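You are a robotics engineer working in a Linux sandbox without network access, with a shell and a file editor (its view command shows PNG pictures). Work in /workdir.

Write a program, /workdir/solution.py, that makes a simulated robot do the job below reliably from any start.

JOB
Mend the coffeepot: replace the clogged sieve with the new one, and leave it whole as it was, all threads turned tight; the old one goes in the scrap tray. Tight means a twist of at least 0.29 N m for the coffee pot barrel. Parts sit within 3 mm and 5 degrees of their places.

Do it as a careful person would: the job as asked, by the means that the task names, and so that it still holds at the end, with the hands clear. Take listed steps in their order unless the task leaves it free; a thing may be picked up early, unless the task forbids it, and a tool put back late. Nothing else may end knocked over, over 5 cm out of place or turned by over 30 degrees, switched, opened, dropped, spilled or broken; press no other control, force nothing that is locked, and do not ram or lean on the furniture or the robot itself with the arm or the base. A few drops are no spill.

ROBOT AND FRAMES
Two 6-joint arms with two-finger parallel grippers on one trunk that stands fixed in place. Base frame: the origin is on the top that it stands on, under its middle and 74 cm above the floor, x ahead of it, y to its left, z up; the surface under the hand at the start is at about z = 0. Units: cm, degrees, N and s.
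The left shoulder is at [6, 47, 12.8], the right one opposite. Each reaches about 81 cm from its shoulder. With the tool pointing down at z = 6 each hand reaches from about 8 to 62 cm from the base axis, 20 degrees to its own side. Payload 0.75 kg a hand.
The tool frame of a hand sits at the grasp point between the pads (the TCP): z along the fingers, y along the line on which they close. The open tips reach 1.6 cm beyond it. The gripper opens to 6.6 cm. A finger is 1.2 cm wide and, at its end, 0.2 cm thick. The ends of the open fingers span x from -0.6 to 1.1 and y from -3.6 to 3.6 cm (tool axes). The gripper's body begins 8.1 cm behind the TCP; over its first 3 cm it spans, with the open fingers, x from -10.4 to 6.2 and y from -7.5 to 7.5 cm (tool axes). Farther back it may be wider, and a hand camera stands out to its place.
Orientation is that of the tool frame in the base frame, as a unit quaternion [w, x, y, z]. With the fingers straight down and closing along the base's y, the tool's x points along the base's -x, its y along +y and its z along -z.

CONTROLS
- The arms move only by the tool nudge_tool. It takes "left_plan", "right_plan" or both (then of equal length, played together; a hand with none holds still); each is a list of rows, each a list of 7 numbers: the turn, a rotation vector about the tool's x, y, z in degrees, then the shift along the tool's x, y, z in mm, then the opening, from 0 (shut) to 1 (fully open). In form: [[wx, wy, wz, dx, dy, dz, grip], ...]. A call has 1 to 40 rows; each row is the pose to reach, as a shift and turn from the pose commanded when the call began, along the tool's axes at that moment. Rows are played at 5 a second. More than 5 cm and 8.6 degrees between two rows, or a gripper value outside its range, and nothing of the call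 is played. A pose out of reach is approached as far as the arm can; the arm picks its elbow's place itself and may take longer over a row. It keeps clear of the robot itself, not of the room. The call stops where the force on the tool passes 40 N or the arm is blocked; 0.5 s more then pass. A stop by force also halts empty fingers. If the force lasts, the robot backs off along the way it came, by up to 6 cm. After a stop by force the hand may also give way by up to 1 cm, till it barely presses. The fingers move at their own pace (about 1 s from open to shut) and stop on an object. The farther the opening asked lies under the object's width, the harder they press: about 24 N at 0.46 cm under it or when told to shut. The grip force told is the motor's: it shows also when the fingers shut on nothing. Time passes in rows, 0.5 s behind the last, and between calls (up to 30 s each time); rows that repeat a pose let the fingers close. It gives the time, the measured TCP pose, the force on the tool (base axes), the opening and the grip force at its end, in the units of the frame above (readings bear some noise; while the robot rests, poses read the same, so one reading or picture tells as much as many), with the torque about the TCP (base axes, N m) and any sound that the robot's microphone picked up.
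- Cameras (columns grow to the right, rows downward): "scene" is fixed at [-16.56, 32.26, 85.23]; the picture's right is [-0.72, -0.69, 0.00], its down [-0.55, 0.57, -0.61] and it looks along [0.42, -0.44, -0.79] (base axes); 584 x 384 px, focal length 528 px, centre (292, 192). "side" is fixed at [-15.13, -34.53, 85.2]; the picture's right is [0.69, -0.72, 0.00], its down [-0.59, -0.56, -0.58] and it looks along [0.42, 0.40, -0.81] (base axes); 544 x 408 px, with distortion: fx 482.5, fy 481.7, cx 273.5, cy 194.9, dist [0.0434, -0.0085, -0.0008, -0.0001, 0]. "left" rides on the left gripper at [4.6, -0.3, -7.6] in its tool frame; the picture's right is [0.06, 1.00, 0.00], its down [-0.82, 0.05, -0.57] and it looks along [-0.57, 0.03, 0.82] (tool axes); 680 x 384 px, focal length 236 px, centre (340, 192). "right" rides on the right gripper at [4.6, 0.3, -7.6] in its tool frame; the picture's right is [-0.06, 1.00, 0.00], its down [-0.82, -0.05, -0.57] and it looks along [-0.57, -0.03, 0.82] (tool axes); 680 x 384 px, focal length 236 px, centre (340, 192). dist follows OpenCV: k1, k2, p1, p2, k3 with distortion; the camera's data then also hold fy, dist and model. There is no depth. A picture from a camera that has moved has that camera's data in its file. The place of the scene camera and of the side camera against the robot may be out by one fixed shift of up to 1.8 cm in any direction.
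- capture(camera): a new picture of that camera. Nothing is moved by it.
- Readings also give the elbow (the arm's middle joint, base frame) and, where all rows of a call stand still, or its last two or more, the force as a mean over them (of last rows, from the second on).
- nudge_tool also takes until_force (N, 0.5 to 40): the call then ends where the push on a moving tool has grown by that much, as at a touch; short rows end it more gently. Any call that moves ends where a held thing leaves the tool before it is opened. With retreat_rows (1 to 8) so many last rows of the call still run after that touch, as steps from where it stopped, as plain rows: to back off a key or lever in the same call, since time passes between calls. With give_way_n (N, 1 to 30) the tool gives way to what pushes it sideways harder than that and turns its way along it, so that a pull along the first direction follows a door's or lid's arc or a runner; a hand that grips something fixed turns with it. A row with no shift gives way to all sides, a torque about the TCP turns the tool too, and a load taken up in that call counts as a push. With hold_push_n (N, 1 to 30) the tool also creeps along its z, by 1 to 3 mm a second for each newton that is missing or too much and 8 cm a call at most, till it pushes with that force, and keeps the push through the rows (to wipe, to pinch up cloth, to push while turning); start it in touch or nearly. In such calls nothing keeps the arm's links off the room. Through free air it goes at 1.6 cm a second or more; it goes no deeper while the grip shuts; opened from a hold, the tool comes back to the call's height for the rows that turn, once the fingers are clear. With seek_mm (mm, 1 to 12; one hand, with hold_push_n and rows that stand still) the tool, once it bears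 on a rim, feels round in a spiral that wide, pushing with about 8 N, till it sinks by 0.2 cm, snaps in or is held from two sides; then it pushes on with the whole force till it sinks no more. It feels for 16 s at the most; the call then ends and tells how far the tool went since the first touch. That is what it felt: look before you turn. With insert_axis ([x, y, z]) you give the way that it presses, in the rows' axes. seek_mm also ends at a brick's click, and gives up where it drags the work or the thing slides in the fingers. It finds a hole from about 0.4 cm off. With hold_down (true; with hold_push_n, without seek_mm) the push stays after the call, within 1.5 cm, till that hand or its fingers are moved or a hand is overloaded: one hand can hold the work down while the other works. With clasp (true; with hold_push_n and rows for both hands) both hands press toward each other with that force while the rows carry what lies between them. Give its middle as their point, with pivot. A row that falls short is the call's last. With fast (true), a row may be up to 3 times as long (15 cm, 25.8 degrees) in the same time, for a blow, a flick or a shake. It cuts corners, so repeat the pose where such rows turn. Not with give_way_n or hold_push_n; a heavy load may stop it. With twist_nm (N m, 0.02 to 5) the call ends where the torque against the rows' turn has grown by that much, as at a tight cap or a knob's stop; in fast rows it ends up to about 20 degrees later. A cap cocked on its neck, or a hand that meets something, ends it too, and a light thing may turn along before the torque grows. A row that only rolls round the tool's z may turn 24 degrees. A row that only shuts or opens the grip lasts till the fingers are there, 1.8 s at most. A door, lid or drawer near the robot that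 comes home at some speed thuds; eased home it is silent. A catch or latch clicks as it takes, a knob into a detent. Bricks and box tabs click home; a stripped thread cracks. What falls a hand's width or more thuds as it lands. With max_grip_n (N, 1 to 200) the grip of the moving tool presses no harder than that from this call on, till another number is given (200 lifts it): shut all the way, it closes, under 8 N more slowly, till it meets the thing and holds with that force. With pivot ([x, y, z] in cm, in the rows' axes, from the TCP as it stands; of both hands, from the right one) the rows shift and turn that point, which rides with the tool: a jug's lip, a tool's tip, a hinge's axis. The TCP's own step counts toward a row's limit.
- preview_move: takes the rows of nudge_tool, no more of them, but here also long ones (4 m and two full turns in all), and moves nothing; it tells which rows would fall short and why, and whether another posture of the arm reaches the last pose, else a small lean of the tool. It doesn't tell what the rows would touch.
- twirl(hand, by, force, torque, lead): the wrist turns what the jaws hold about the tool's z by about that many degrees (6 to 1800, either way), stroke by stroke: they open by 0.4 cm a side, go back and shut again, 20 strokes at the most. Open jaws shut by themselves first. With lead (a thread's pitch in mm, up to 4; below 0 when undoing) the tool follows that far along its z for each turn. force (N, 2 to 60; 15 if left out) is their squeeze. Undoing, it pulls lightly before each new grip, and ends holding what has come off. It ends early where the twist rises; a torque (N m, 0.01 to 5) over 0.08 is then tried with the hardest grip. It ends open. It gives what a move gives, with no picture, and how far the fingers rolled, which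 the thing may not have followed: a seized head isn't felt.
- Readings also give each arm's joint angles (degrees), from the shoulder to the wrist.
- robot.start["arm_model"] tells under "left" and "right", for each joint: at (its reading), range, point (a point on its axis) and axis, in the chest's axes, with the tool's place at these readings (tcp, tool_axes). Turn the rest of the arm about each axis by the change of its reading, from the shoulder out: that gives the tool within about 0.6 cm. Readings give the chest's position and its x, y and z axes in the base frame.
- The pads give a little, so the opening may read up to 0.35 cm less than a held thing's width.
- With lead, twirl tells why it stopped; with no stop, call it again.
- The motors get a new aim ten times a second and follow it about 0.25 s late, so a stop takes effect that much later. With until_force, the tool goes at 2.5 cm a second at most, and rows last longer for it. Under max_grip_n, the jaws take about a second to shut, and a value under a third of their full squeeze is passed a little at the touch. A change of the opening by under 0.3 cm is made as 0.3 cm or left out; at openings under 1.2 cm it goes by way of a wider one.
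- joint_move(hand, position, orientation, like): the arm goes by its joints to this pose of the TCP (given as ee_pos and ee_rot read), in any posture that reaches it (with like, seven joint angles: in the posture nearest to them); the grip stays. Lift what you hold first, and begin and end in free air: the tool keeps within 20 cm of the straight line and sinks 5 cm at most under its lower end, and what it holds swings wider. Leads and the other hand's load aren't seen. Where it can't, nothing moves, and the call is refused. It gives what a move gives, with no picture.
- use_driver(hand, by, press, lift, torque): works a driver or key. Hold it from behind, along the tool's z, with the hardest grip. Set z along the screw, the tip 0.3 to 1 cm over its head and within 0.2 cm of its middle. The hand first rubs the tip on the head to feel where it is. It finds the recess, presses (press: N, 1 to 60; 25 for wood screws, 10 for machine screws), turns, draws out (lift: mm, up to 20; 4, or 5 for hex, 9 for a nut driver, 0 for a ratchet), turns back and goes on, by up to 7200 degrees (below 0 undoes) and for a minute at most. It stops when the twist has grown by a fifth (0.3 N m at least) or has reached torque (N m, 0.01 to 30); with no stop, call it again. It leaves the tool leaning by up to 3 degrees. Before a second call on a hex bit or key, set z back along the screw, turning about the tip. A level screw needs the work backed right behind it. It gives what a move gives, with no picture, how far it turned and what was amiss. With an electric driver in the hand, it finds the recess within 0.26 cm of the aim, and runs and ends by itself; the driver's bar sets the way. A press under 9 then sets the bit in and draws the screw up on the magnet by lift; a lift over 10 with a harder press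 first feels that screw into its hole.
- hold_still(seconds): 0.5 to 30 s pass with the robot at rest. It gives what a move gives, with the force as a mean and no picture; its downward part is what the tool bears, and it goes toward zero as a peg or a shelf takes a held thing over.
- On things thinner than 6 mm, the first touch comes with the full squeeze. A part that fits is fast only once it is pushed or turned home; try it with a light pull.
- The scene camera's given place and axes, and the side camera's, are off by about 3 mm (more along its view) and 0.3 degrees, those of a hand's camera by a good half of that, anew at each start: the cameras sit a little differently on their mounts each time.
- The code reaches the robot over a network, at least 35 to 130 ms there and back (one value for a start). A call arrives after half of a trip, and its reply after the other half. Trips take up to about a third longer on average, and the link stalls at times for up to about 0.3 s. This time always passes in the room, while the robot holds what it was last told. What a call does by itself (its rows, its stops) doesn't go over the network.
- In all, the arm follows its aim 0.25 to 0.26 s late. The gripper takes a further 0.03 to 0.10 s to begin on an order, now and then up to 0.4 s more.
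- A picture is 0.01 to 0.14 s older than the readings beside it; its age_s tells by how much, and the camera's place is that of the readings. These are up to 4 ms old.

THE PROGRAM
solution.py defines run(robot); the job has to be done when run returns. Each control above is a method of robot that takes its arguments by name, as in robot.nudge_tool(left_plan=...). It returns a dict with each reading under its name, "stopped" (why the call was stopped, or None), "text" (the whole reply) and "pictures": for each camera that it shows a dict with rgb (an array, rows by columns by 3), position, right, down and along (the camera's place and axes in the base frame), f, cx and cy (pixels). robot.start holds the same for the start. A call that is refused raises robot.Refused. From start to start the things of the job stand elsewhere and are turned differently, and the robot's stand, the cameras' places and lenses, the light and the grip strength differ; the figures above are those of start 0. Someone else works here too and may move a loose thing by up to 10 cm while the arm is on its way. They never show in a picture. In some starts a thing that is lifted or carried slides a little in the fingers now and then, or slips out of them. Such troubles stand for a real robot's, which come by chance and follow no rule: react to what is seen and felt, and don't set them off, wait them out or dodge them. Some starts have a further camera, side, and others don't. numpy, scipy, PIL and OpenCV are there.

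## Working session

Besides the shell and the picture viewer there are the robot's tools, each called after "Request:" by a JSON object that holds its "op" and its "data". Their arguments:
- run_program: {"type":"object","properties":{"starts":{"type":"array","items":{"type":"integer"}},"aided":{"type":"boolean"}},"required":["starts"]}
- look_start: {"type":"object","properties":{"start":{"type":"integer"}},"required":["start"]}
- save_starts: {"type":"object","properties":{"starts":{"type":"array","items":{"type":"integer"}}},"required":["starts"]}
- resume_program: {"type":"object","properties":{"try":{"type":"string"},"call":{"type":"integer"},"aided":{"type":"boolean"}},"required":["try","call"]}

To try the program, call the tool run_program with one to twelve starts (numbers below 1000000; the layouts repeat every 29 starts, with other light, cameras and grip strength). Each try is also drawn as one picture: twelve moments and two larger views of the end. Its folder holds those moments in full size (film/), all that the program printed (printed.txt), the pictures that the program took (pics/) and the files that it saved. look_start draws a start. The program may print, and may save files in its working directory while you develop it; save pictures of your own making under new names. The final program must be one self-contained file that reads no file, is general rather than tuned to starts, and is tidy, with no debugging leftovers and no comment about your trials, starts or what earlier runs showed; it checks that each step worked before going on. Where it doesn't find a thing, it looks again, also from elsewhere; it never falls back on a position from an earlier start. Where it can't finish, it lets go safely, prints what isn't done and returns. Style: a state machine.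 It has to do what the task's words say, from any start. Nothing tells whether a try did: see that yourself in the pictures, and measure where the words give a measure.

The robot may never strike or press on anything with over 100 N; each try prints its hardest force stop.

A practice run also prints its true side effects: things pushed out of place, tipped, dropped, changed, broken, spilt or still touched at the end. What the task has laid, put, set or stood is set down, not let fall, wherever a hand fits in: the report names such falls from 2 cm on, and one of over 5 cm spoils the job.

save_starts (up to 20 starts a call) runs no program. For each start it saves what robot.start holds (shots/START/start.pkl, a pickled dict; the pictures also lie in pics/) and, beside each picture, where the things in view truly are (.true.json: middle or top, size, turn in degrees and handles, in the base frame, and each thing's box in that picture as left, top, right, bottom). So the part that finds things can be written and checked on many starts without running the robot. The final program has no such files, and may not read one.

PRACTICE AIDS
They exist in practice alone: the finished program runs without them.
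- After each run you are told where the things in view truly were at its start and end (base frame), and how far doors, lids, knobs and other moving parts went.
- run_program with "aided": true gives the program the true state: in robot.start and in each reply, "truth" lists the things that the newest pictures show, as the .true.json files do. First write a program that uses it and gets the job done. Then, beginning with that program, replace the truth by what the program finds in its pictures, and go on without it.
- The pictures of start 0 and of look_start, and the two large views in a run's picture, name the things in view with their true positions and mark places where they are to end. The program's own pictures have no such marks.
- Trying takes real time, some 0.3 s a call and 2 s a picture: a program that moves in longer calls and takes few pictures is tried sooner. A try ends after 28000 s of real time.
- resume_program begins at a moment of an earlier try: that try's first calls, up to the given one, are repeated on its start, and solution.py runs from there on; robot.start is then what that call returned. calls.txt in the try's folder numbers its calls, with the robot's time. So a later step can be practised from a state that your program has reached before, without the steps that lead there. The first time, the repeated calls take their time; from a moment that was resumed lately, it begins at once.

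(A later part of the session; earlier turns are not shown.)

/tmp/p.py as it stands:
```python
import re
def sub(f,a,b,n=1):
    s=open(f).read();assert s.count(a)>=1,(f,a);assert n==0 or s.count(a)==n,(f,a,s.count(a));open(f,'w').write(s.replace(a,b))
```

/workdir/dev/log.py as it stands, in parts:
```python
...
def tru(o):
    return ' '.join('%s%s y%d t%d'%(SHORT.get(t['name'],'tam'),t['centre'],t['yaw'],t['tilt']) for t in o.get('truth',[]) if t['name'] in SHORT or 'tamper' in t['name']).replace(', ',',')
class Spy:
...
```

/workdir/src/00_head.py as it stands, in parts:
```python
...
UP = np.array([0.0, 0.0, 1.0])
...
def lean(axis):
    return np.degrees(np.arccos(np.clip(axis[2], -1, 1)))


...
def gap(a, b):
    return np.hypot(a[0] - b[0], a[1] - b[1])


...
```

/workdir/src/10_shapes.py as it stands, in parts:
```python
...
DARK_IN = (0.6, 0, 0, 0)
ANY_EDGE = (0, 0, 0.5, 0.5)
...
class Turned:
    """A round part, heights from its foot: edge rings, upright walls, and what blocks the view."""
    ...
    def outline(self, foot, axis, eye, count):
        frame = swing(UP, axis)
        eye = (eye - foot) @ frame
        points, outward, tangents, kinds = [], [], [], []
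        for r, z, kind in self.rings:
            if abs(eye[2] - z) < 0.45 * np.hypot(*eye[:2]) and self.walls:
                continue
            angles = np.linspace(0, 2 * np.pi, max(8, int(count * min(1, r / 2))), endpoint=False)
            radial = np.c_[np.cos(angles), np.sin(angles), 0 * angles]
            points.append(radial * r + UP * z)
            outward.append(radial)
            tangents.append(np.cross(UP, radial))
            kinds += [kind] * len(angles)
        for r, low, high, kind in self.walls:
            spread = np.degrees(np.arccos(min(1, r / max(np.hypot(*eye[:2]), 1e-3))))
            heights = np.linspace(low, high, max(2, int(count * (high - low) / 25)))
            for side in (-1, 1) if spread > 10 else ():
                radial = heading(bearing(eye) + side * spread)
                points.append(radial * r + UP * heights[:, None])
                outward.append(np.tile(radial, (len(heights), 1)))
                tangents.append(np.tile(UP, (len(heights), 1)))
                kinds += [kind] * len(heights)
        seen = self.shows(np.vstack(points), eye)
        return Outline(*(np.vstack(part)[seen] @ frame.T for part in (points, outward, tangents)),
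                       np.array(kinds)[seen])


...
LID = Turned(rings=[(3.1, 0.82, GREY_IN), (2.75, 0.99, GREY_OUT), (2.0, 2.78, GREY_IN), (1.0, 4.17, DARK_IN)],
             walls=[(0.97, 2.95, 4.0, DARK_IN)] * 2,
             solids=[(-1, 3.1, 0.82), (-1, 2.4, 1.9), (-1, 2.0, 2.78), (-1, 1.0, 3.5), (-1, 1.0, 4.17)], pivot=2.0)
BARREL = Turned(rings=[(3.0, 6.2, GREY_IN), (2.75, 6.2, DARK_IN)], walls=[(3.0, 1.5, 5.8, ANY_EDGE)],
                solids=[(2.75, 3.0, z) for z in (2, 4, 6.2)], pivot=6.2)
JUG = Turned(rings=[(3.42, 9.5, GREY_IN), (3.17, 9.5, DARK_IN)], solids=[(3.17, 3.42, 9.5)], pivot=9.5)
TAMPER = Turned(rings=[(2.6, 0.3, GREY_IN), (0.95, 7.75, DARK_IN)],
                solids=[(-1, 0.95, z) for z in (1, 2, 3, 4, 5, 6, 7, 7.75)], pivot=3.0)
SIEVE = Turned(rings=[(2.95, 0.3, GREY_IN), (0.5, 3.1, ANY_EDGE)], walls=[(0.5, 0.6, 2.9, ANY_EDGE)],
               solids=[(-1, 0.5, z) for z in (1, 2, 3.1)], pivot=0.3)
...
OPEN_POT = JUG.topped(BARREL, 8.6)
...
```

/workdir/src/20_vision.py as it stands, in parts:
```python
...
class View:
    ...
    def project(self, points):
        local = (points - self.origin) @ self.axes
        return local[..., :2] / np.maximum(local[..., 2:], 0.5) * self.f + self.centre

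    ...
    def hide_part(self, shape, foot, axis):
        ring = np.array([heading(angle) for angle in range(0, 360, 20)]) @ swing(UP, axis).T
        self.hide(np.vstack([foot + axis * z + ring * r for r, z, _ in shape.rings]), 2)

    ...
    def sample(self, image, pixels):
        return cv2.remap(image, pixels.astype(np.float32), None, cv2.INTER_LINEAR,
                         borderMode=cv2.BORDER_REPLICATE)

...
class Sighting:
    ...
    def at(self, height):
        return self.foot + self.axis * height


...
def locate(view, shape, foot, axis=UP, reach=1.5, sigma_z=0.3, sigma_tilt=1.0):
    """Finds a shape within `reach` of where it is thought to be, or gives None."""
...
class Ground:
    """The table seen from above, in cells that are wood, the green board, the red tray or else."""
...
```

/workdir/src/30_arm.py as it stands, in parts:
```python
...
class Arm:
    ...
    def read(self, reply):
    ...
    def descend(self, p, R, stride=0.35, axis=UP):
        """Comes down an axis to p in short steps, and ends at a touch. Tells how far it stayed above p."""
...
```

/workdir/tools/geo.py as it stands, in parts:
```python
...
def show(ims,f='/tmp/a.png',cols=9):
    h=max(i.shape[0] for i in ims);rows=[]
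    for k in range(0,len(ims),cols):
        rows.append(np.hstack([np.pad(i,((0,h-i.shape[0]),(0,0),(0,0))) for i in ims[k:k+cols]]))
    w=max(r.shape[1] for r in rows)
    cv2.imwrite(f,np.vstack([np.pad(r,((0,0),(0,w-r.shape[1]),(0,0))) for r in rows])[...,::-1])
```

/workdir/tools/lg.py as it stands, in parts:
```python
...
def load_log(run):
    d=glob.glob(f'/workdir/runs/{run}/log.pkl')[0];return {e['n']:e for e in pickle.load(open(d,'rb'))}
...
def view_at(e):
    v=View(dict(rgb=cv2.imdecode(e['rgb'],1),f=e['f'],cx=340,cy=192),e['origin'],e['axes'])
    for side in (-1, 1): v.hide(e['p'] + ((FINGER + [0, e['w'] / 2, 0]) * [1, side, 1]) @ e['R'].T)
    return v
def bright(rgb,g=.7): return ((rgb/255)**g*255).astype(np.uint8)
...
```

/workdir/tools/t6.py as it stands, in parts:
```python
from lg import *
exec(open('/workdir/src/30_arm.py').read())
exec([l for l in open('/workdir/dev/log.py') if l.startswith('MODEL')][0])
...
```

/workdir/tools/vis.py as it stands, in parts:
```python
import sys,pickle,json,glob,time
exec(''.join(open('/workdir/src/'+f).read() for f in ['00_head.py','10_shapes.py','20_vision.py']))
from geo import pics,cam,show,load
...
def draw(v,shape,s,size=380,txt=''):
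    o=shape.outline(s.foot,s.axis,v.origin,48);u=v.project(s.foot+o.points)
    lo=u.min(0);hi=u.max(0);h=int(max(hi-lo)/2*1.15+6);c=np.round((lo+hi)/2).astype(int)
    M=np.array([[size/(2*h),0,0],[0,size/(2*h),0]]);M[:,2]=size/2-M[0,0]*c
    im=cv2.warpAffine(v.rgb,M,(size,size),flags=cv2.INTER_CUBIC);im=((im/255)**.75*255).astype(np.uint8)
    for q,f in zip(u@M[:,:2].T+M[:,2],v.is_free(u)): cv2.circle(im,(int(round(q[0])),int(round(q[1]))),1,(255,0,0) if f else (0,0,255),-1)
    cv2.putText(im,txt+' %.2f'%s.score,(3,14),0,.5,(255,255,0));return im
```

```bash
cd /workdir && cat dev/e10.py; sed -n 60,68p runs/032_start7/calls.txt | cut -c1-150; cat > dev/e11.py <<'E'
def run(robot):
    spy=Spy(robot)
    for c in('scene','left','right'):
        o=spy.capture(camera=c);print(c,tru(o))
    print(robot.start['left_ee_pos'],robot.start['left_width'])
E
./mk log e11
```

```text
def run(robot):
    r=Spy(robot);L=Arm(r,'left');R=Arm(r,'right');L.arms=R.arms=[L,R];L.opening=OPEN;R.opening=0
    def pic():
        o=r.capture(camera='scene')
        say('        ',tru(o))
    try:
        L.settle(L.p-UP*0.9,L.R,0.1,0.2)
        L.grip(0);pic()
        for a in (-150,-145,-135,-120,-100,-60,0,60,120,155):
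            L.roll(a,0,8);pic()
        for a in (140,100,0,-100):
            L.roll(a,0,8);pic()
        for a in (0,100,120,140,155):
            L.roll(a,0,8);pic()
    except Exception as e: say(repr(e));pic()
60 84.6 s nudge_tool
61 86.5 s nudge_tool
62 88.2 s nudge_tool
63 90.2 s nudge_tool
64 93.6 s nudge_tool
65 96.7 s nudge_tool
66 97.9 s nudge_tool
67 100.7 s nudge_tool
68 102.0 s nudge_tool
```

Request:
{"op": "resume_program", "data": {"try": "032_start7", "call": 64, "aided": true}}

```text
start 7: the program ran to its end; ended at 94 s after 3 calls; force stops 0; side effects: pasado barrel is still touched; picture: runs/033_start7/film.png
truly, at the start (base frame, cm): coffee pot jug middle [32.0, 1.8, 4.8], turned -124.0 degrees; new sieve middle [20.1, 27.4, 2.4], turned -56.0 degrees; coffee pot lid middle [32.2, 2.0, 16.5], turned -124.0 degrees; coffee pot barrel middle [32.2, 2.0, 11.7], turned -124.0 degrees; pasado scrap top [30.1, -21.9, 0.4], turned -100.0 degrees; coffee pot board middle [25.4, 24.2, 0.4], turned -108.0 degrees; scrap tray middle [30.1, -21.9, 0.9], turned -100.0 degrees; coffee pot leaflet middle [55.1, -1.7, 13.3], turned -97.0 degrees; blue school t-shirt middle [50.0, 42.4, 3.2], its own corners (two of the hem, then the upper outer ends) [[42.1, 41.9, 0.1], [49.3, 42.8, 0.1], [54.9, 32.6, 0.1], [44.5, 50.1, 0.1]], the middle of its top edge [58.4, 40.2, 0.5], 20% lying open
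truly, at the end (base frame, cm): coffee pot jug middle [22.1, 1.1, 6.4], turned -123.0 degrees; new sieve middle [20.1, 27.4, 2.4], turned -56.0 degrees; coffee pot lid middle [22.1, 1.5, 18.1], turned -123.0 degrees; coffee pot barrel middle [22.2, 1.4, 13.3], turned -123.0 degrees; pasado scrap top [30.1, -21.9, 0.4], turned -100.0 degrees; coffee pot board middle [25.4, 24.2, 0.4], turned -108.0 degrees; scrap tray middle [30.1, -21.9, 0.9], turned -100.0 degrees; coffee pot leaflet middle [55.1, -1.7, 13.3], turned -97.0 degrees
scene jug[22.1,1.1,6.4] y-123 t2 new[20.1,27.4,2.4] y-56 t0 lid[22.1,1.5,18.1] y-123 t2 bar[22.2,1.4,13.3] y-123 t2
left jug[22.1,1.1,6.4] y-123 t2 new[20.1,27.4,2.4] y-56 t0 lid[22.1,1.5,18.1] y-123 t2 bar[22.2,1.4,13.3] y-123 t2
right jug[22.1,1.1,6.4] y-123 t2 new[20.1,27.4,2.4] y-56 t0 lid[22.1,1.5,18.1] y-123 t2 bar[22.2,1.4,13.3] y-123 t2
[22.38, 1.87, 14.79] 5.86
```

Request:
{"op": "resume_program", "data": {"try": "032_start7", "call": 65, "aided": true}}

```text
start 7: the program ran to its end; ended at 97 s after 3 calls; force stops 0; side effects: pasado barrel is still touched; pasado lid is still touched; picture: runs/034_start7/film.png
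truly, at the start (base frame, cm): coffee pot jug middle [32.0, 1.8, 4.8], turned -124.0 degrees; new sieve middle [20.1, 27.4, 2.4], turned -56.0 degrees; coffee pot lid middle [32.2, 2.0, 16.5], turned -124.0 degrees; coffee pot barrel middle [32.2, 2.0, 11.7], turned -124.0 degrees; pasado scrap top [30.1, -21.9, 0.4], turned -100.0 degrees; coffee pot board middle [25.4, 24.2, 0.4], turned -108.0 degrees; scrap tray middle [30.1, -21.9, 0.9], turned -100.0 degrees; coffee pot leaflet middle [55.1, -1.7, 13.3], turned -97.0 degrees; blue school t-shirt middle [50.0, 42.4, 3.2], its own corners (two of the hem, then the upper outer ends) [[42.1, 41.9, 0.1], [49.3, 42.8, 0.1], [54.9, 32.6, 0.1], [44.5, 50.1, 0.1]], the middle of its top edge [58.4, 40.2, 0.5], 20% lying open
truly, at the end (base frame, cm): coffee pot jug middle [22.2, 0.4, 4.8], turned -121.0 degrees; new sieve middle [20.1, 27.4, 2.4], turned -56.0 degrees; coffee pot lid middle [22.3, 0.7, 16.5], turned -120.0 degrees; coffee pot barrel middle [22.3, 0.6, 11.7], turned -121.0 degrees; pasado scrap top [30.1, -21.9, 0.4], turned -100.0 degrees; coffee pot board middle [25.4, 24.2, 0.4], turned -108.0 degrees; scrap tray middle [30.1, -21.9, 0.9], turned -100.0 degrees; coffee pot leaflet middle [55.1, -1.7, 13.3], turned -97.0 degrees
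scene jug[22.2,0.4,4.8] y-121 t0 new[20.1,27.4,2.4] y-56 t0 lid[22.3,0.7,16.5] y-120 t0 bar[22.3,0.6,11.7] y-121 t0
left jug[22.2,0.4,4.8] y-121 t0 new[20.1,27.4,2.4] y-56 t0 lid[22.3,0.7,16.5] y-120 t0 bar[22.3,0.6,11.7] y-121 t0
right jug[22.2,0.4,4.8] y-121 t0 new[20.1,27.4,2.4] y-56 t0 lid[22.3,0.7,16.5] y-120 t0 bar[22.3,0.6,11.7] y-121 t0
[22.34, 1.56, 14.7] 5.91
```

```bash
cd /workdir && W=260 ./o 032_start7 '' 'new old tam' | grep -A12 '^62 l' | head -16
```

```text
62 l grip<carry_pot 88s [32.89  2.67 13.08] z [ 20.9 -34.6] q7 2 F [-1.7  5.   1.7] Tz -0.07 w 5.86 32.4   
63 l go<carry_pot 90s [32.77  2.85 13.74] z [ 20.9 -33.8] q7 4 F [  1.    0.7 -11.2] Tz 0.02 w 5.89 32.9   
64 l go<carry_pot 94s [22.76  1.89 14.71] z [ 21.1 -34.8] q7 42 F [  4.2 -10.5  -5.7] Tz -0.1 w 5.86 32.2   
65 l go<carry_pot 97s [22.67  1.56 14.61] z [ 21.8 -36.1] q7 49 F [-1.7  3.6 13.4] Tz 0.25 w 5.91 33.1   
66 l grip<carry_pot 98s [22.56  1.72 13.33] z [ 21.4 -35.2] q7 50 F [ 0.9 -1.8  3.8] Tz 0.16 w 6.59 0.0   
67 l go<carry_pot 101s [19.07  7.46 19.95] z [ 21.4 -35.5] q7 42 F [ 2.3 -9.6 -2.1] Tz -0.13 w 6.59 0.1   
== search_part ['new sieve', array([27., 22.,  0.])] call 67 engaged 720
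68 l go<pass_over 102s [18.85  7.4  24.08] z [ 21.4 -35.6] q7 36 F [ 1.  -0.9 -5.4] Tz -0.06 w 6.59 0.0   
69 l go<pass_over 105s [27.16 21.66 23.81] z [-0.3  0.1] q7 2 F [-4.8  6.3 -4.4] Tz 0.02 w 6.59 0.1   
71 PIC l jug[22.2,0.4,4.8] y-121 t0 lid[22.3,0.7,16.5] y-120 t0 bar[22.3,0.6,11.7] y-121 t0
    fit SIEVE [20.45 27.71  1.04] ax [-0.   0.2] top [20.45 27.71  1.34] sc 0.39 d [-6.55  5.71  0.54] 14
72 l go<pass_over 108s [20.39 27.97 15.29] z [ 0.6 -0.4] q7 2 F [ 5.9 -5.7  2.8] Tz -0.05 w 6.59 0.0   
74 PIC l jug[22.2,0.4,4.8] y-121 t0 lid[22.3,0.7,16.5] y-120 t0 bar[22.3,0.6,11.7] y-121 t0
```

```bash
cd /workdir && cat > /tmp/e.py <<'E'
exec(open('/tmp/p.py').read())
S,V,A,J=['/workdir/src/'+f for f in('10_shapes.py','20_vision.py','30_arm.py','40_job.py')]
sub(S,"""            if abs(eye[2] - z) < 0.45 * np.hypot(*eye[:2]) and self.walls:
""","""            if kind is not DARK_IN and abs(eye[2] - z) < 0.45 * np.hypot(*eye[:2]):
""")
E
python3 /tmp/e.py; cat > tools/t7.py <<'E'
from lg import *
import os,re
ims=[]
for run in sorted(d for d in os.listdir('/workdir/runs') if d[:3] in('031','032')):
    L=load_log(run);txt=open(f'/workdir/runs/{run}/out.txt').read().split('#### STATE ');out=[]
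    for blk,nxt in zip(txt,txt[1:]):
        st=blk.split()[0] if blk.split() else ''
        if st not in('SIEVE_IN','BARREL_ON','TAMPER_IN','LID_ON') or nxt.startswith(st): continue
        n=int(re.findall(r'^(\d+) PIC',blk,re.M)[-1]);e=L[n];v=view_at(e);name,foot,axis,k,rf,ra,sc,free=e['fits'][-1]
        sh,seat,base,rim={'SIEVE_IN':(SIEVE,8.3,JUG,9.5),'BARREL_ON':(BARREL,9.2,JUG,9.5),'TAMPER_IN':(TAMPER,8.6,OPEN_POT,14.8),'LID_ON':(LID,14.2,JUG,9.5)}[st]
        if st=='SIEVE_IN': sh=Turned(sh.rings,sh.walls,sh.solids+[(3.17,3.42,1.2)],sh.pivot)
        if st=='TAMPER_IN': sh=Turned(sh.rings,sh.walls,sh.solids+[(2.75,3.0,z) for z in(2,4,6.2)],7.75)
        r=locate(v,sh,rf+ra*seat,ra,reach=.7,sigma_z=.4,sigma_tilt=6)
        if r is None: out.append(st[:3]+' NONE');continue
        d=r.at(sh.pivot)-(rf+ra*(seat+sh.pivot))
        out.append('%s %.2f xy%.2f z%.2f t%.1f'%(st[:3],r.score,gap(d,0*d),d[2],np.degrees(np.arccos(r.axis@ra))))
        if run in('032_start5','032_start1'): ims.append(draw(v,sh,r,330))
    if out: print(run,' | '.join(out))
show(ims,cols=4)
E
./py tools/t7.py
```

```text
031_start2 SIE 0.64 xy0.23 z-0.82 t2.0 | BAR 0.58 xy0.02 z0.06 t1.4 | TAM 0.40 xy0.05 z0.17 t1.9 | LID 0.62 xy0.02 z-0.02 t0.9
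031_start3 SIE 0.68 xy0.17 z-0.49 t0.2 | BAR 0.54 xy0.00 z0.01 t1.1 | TAM 0.45 xy0.11 z0.05 t0.3 | LID 0.59 xy0.00 z-0.01 t0.3
031_start4 SIE 0.74 xy0.10 z0.33 t4.5 | BAR 0.59 xy0.01 z0.04 t0.8 | TAM 0.46 xy0.10 z0.25 t1.2 | LID 0.55 xy0.03 z-0.01 t1.4
032_start1 SIE 0.60 xy0.12 z-0.26 t1.7 | BAR 0.56 xy0.02 z0.09 t1.7 | TAM 0.37 xy0.25 z1.05 t0.6 | LID 0.51 xy0.01 z-0.01 t0.5
032_start11 SIE 0.64 xy0.04 z0.26 t1.1 | BAR 0.59 xy0.00 z-0.00 t0.1 | TAM 0.43 xy0.27 z-0.63 t0.4 | LID 0.60 xy0.01 z-0.01 t0.4
032_start5 SIE 0.65 xy0.17 z-0.47 t2.5 | BAR 0.56 xy0.03 z0.15 t2.8 | TAM 0.47 xy0.22 z0.86 t0.5 | LID 0.62 xy0.02 z-0.02 t0.9
032_start6 SIE 0.71 xy0.08 z0.08 t1.4 | BAR 0.59 xy0.01 z0.01 t0.8 | TAM 0.43 xy0.28 z0.87 t0.9 | LID 0.57 xy0.01 z0.01 t0.6
032_start7 SIE 0.68 xy0.11 z0.14 t3.4 | BAR 0.56 xy0.04 z0.15 t2.9 | TAM 0.51 xy0.36 z1.15 t0.6 | LID 0.61 xy0.01 z0.00 t0.5
032_start8 SIE 0.68 xy0.16 z-0.41 t0.2 | BAR 0.59 xy0.00 z0.02 t0.7 | TAM 0.44 xy0.12 z0.49 t0.5 | LID 0.63 xy0.01 z-0.02 t0.3
032_start9 SIE 0.71 xy0.07 z-0.23 t1.2 | BAR 0.57 xy0.00 z-0.01 t0.1 | TAM 0.38 xy0.13 z-0.03 t1.0 | LID 0.58 xy0.00 z-0.01 t0.4
```

View /tmp/a.png

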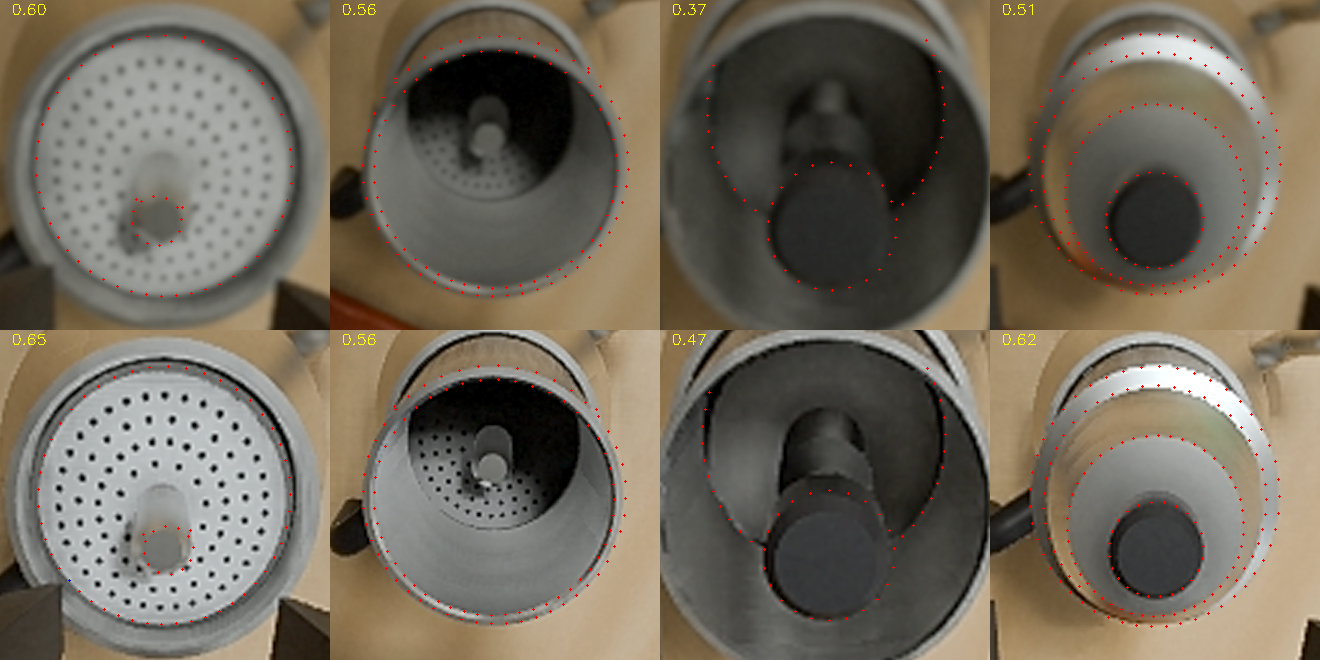

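```bash
cd /workdir && cat > tools/t8.py <<'E'
import re,glob,sys,numpy as np
np.set_printoptions(precision=2,suppress=True,linewidth=200)
num=lambda s:np.array([float(x) for x in re.findall(r'-?\d+\.?\d*',s)])
import collections;S=collections.defaultdict(list)
for f in sorted(sum([glob.glob(f'/workdir/runs/{r}*/out.txt') for r in sys.argv[1].split(',')],[])):
    for blk in open(f).read().split('#### STATE ')[1:]:
        st=blk.split()[0]
        if '!!!!' in blk or 'in hand' not in blk: continue
        ih=num(re.findall(r'in hand (\[.*?\])',blk)[-1])
        g=num(re.findall(r'grip<(?:close_on|regrip_barrel) \d+s (\[.*?\])',blk)[-1]);r=num(re.findall(r'ease<let_go \d+s (\[.*?\])',blk)[-1])
        fz=[num(x)[2] for x in re.findall(r'trim<descend.*F (\[.*?\])',blk)][-1]
        S[st].append((ih[0],ih[2],g[2],r[2],fz))
for k,x in S.items():
    x=np.array(x);print(k,len(x))
    for n,c in zip(('in-hand x','in-hand z','grasp z','release z','last Fz'),x.T): print('   %-10s'%n,c)
E
./py tools/t8.py 031,032 | grep -A5 'SIEVE\|LID_ON\|BARREL_ON\|TAMPER_IN'
```

```text
SCRAP_SIEVE 10
   in-hand x  [ 0.16  0.22  0.1   0.27  0.23  0.59 -0.    0.21  0.15  0.06]
   in-hand z  [3.34 3.23 3.54 3.52 3.17 3.47 3.49 3.55 3.22 3.65]
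   grasp z    [11.01 10.89 11.19 11.14 10.81 11.   11.07 11.13 10.9  11.4 ]
   release z  [3.09 3.03 3.32 3.27 2.96 3.77 3.25 3.31 2.95 3.45]
   last Fz    [16.4 16.1 13.  18.3 11.9 15.  19.  13.4 20.2 17. ]
SIEVE_IN 10
   in-hand x  [0.27 0.34 0.49 0.37 0.07 0.38 0.01 0.41 0.36 0.08]
   in-hand z  [3.45 2.98 2.37 3.44 3.41 2.96 3.57 3.01 3.13 3.33]
   grasp z    [3.36 3.58 2.7  3.93 4.1  3.36 3.88 3.63 3.77 3.96]
   release z  [11.27 11.08 10.5  11.54 11.33 11.18 11.41 11.04 11.2  11.47]
   last Fz    [16.9 18.2 11.9 17.3 19.1 14.2 14.9 14.9 19.5 12.2]
BARREL_ON 10
   in-hand x  [-0.08  0.13  0.02 -0.07 -0.07 -0.    0.12 -0.06 -0.06 -0.11]
   in-hand z  [5.65 6.29 5.93 5.79 5.6  5.41 5.94 5.63 5.66 5.72]
   grasp z    [6.27 5.69 5.58 5.58 5.85 6.17 5.57 6.43 5.59 6.46]
   release z  [14.77 15.38 15.16 14.85 14.7  14.53 15.01 14.73 14.77 14.84]
   last Fz    [21.  20.5 11.2  8.9 22.5 19.5 14.  14.3  8.8 11.4]
TAMPER_IN 10
   in-hand x  [0.17 0.34 0.29 0.21 0.19 0.18 0.25 0.36 0.27 0.4 ]
   in-hand z  [7.84 7.68 7.73 7.9  7.79 7.68 7.66 8.19 7.91 7.73]
   grasp z    [7.91 7.57 7.68 8.43 7.68 7.67 7.56 7.72 8.65 7.64]
   release z  [16.36 16.22 16.24 16.36 16.23 16.16 16.08 16.66 16.48 16.3 ]
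   last Fz    [13.5  5.7 12.7  5.  12.1 10.8  9.2 11.5  3.2 19.9]
LID_ON 10
   in-hand x  [0.38 0.3  0.35 0.1  0.24 0.37 0.33 0.18 0.41 0.36]
   in-hand z  [5.27 5.01 5.18 5.12 5.09 5.4  5.27 5.12 4.81 4.77]
   grasp z    [5.94 5.77 5.94 5.22 5.44 5.9  6.   5.79 4.9  4.89]
   release z  [19.38 19.16 19.39 19.41 19.29 19.53 19.41 19.12 18.99 19.02]
   last Fz    [11.4 14.8 20.8 12.2 12.  21.6 17.7 12.5 14.6 13.2]
```

```bash
cd /workdir && cat > tools/t9.py <<'E'
from lg import *
import os,re
ims=[]
for run in sorted(d for d in os.listdir('/workdir/runs') if d[:3] in('031','032')):
    L=load_log(run);txt=open(f'/workdir/runs/{run}/out.txt').read().split('#### STATE ');out=[]
    for blk in txt:
        if not blk.startswith('SCRAP') or '!!!!' in blk: continue
        tray=np.array([float(x) for x in re.findall(r'tray \[(.*?)\]',blk)[-1].split()])
        ns=[int(x) for x in re.findall(r'^(\d+) PIC',blk,re.M)[-2:]]
        for n in ns:
            e=L[n];v=view_at(e)
            if e['fits']: f=e['fits'][-1];v.hide_part(SIEVE,f[4],f[5])
            g=Ground(v,tray,1.2);near=(np.linalg.norm((g.cells-tray)[...,:2],axis=-1)<5)&g.known
            r=locate(v,SIEVE,tray+UP*.4,reach=2,sigma_z=.4,sigma_tilt=8) if not e['fits'] else None
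            out.append('%d known %d red %.2f tray %s %s'%(n,near.sum(),g.red[near].mean(),None if g.tray() is None else (g.tray()-tray)[:2],r and (round(r.score,2),r.foot-tray,lean(r.axis).round(1))))
            if run in('032_start5','032_start1'): ims.append(bright(v.rgb))
    if out: print(run,' | '.join(out))
show(ims,cols=2)
E
./py tools/t9.py
```

```text
031_start2 217 known 196 red 0.88 tray None None | 229 known 416 red 0.54 tray None None
031_start3 235 known 193 red 0.76 tray None None | 247 known 424 red 0.45 tray None (np.float64(0.79), array([ 0.06,  0.03, -0.42]), np.float64(2.3))
031_start4 235 known 196 red 0.75 tray None None | 246 known 420 red 0.34 tray None None
032_start1 235 known 198 red 0.96 tray None None | 247 known 420 red 0.50 tray None (np.float64(0.71), array([ 0.11,  0.06, -0.43]), np.float64(2.0))
032_start11 244 known 192 red 0.84 tray None None | 255 known 410 red 0.41 tray None None
032_start5 235 known 170 red 0.73 tray None None | 245 known 436 red 0.40 tray None (np.float64(0.78), array([ 0.42,  0.25, -0.37]), np.float64(1.7))
032_start6 243 known 198 red 0.75 tray None None | 255 known 432 red 0.34 tray None None
032_start7 246 known 191 red 0.82 tray None None | 258 known 418 red 0.48 tray None None
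032_start8 257 known 205 red 0.90 tray None None | 270 known 422 red 0.46 tray None (np.float64(0.78), array([ 0.08,  0.11, -0.5 ]), np.float64(2.5))
032_start9 312 known 207 red 0.84 tray None None | 324 known 430 red 0.34 tray None (np.float64(0.65), array([-0.01,  0.06, -0.49]), np.float64(1.5))
```

View /tmp/a.png

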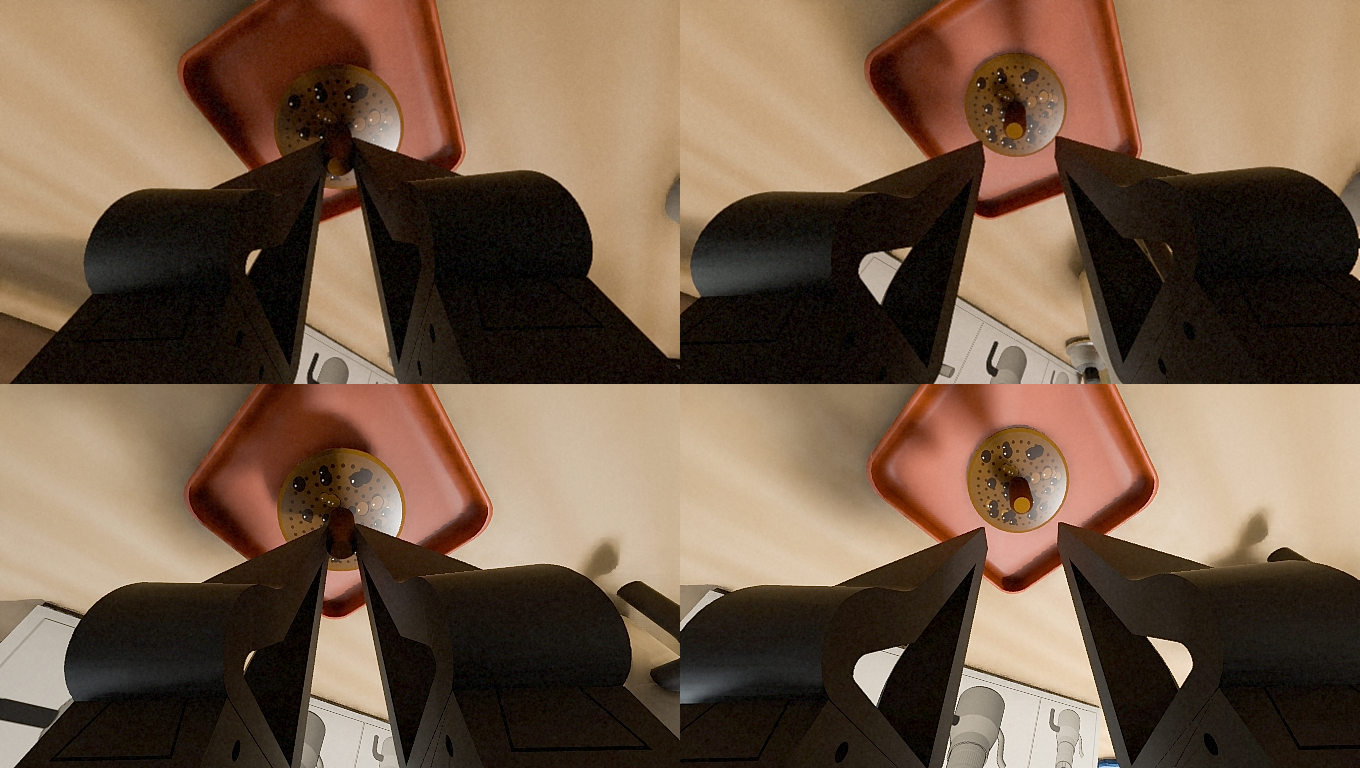

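```bash
cd /workdir && cat > tools/t9.py <<'E'
from lg import *
import os,re
def mk(kind,k2=None): return Turned(rings=[(2.91, 0.3, kind), (0.5, 3.1, ANY_EDGE)], walls=[(0.5, 0.6, 2.9, k2 or ANY_EDGE)],solids=[(-1, 0.5, z) for z in (1, 2, 3.1)], pivot=0.3)
for run in sorted(d for d in os.listdir('/workdir/runs') if d[:3] in('031','032')):
    L=load_log(run);txt=open(f'/workdir/runs/{run}/out.txt').read().split('#### STATE ');out=[]
    for blk in txt:
        if not blk.startswith('SCRAP') or '!!!!' in blk: continue
        tray=np.array([float(x) for x in re.findall(r'tray \[(.*?)\]',blk)[-1].split()])
        ns=[int(x) for x in re.findall(r'^(\d+) PIC',blk,re.M)]
        v=view_at(L[ns[0]]);g=Ground(v,tray,1.2);c=v.sample(v.log,v.project(g.cells));red=c[...,0]-c[...,1];red-=np.median(red[g.wood]);d=np.linalg.norm((g.cells-tray)[...,:2],axis=-1)
        out.append('tray %s wood %s'%(np.percentile(red[(d<5)&g.known],[2,20,50]),np.percentile(red[(d>10)&(d<16)&g.known],[90,99])))
        for n in ns[-2:]:
            e=L[n];v=view_at(e);T={t['name']:t for t in e['truth']}
            f=e['fits'][-1][1] if e['fits'] else tray+UP*.2
            for sh in (mk(ANY_EDGE),mk((0.2,0,.4,.4),DARK_IN)):
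                r=locate(v,sh,f,reach=1,sigma_z=.4,sigma_tilt=5)
                out.append('%.2f z%.2f t%.0f'%(r.score,r.foot[2]-f[2],lean(r.axis)) if r else 'NONE')
    if out: print(run,' | '.join(out))
E
./py tools/t9.py
```

```text
031_start2 tray [0.37 0.41 0.45] wood [0.03 0.05] | 0.62 z-0.20 t2 | 0.59 z-0.18 t2 | 0.69 z0.19 t1 | 0.72 z0.27 t1
031_start3 tray [0.38 0.41 0.46] wood [0.03 0.05] | 0.59 z-0.24 t1 | 0.58 z0.20 t1 | 0.70 z0.28 t1 | 0.69 z0.29 t1
031_start4 tray [0.35 0.38 0.43] wood [0.04 0.14] | 0.50 z-0.00 t1 | 0.49 z0.00 t1 | 0.61 z0.07 t1 | 0.67 z0.17 t1
032_start1 tray [0.42 0.46 0.51] wood [0.05 0.1 ] | 0.48 z0.02 t2 | 0.48 z0.03 t1 | 0.67 z0.30 t1 | 0.70 z0.32 t1
032_start11 tray [0.43 0.46 0.49] wood [0.03 0.07] | 0.58 z-0.17 t2 | 0.57 z-0.17 t2 | 0.67 z0.25 t1 | 0.68 z0.26 t1
032_start5 tray [0.4  0.43 0.47] wood [0.03 0.06] | 0.55 z-0.51 t1 | 0.61 z-0.39 t2 | 0.73 z0.34 t1 | 0.77 z0.37 t1
032_start6 tray [0.31 0.35 0.38] wood [0.02 0.05] | 0.59 z-0.24 t1 | 0.56 z-0.24 t1 | 0.73 z0.28 t0 | 0.73 z0.29 t0
032_start7 tray [0.39 0.42 0.47] wood [0.03 0.08] | 0.58 z0.27 t2 | 0.55 z0.28 t2 | 0.70 z0.33 t1 | 0.71 z0.34 t1
032_start8 tray [0.23 0.27 0.32] wood [0.02 0.04] | 0.48 z0.19 t1 | 0.48 z0.23 t1 | 0.72 z0.27 t1 | 0.71 z0.28 t1
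numpy/_core/fromnumeric.py:3860: RuntimeWarning: Mean of empty slice.
  return _methods._mean(a, axis=axis, dtype=dtype,
numpy/_core/_methods.py:144: RuntimeWarning: invalid value encountered in divide
  ret = ret.dtype.type(ret / rcount)
Traceback (most recent call last):
  File "/workdir/tools/t9.py", line 11, in <module>
    out.append('tray %s wood %s'%(np.percentile(red[(d<5)&g.known],[2,20,50]),np.percentile(red[(d>10)&(d<16)&g.known],[90,99])))
                                  ~~~~~~~~~~~~~^^^^^^^^^^^^^^^^^^^^^^^^^^^^^^
IndexError: index -1 is out of bounds for axis 0 with size 0
```

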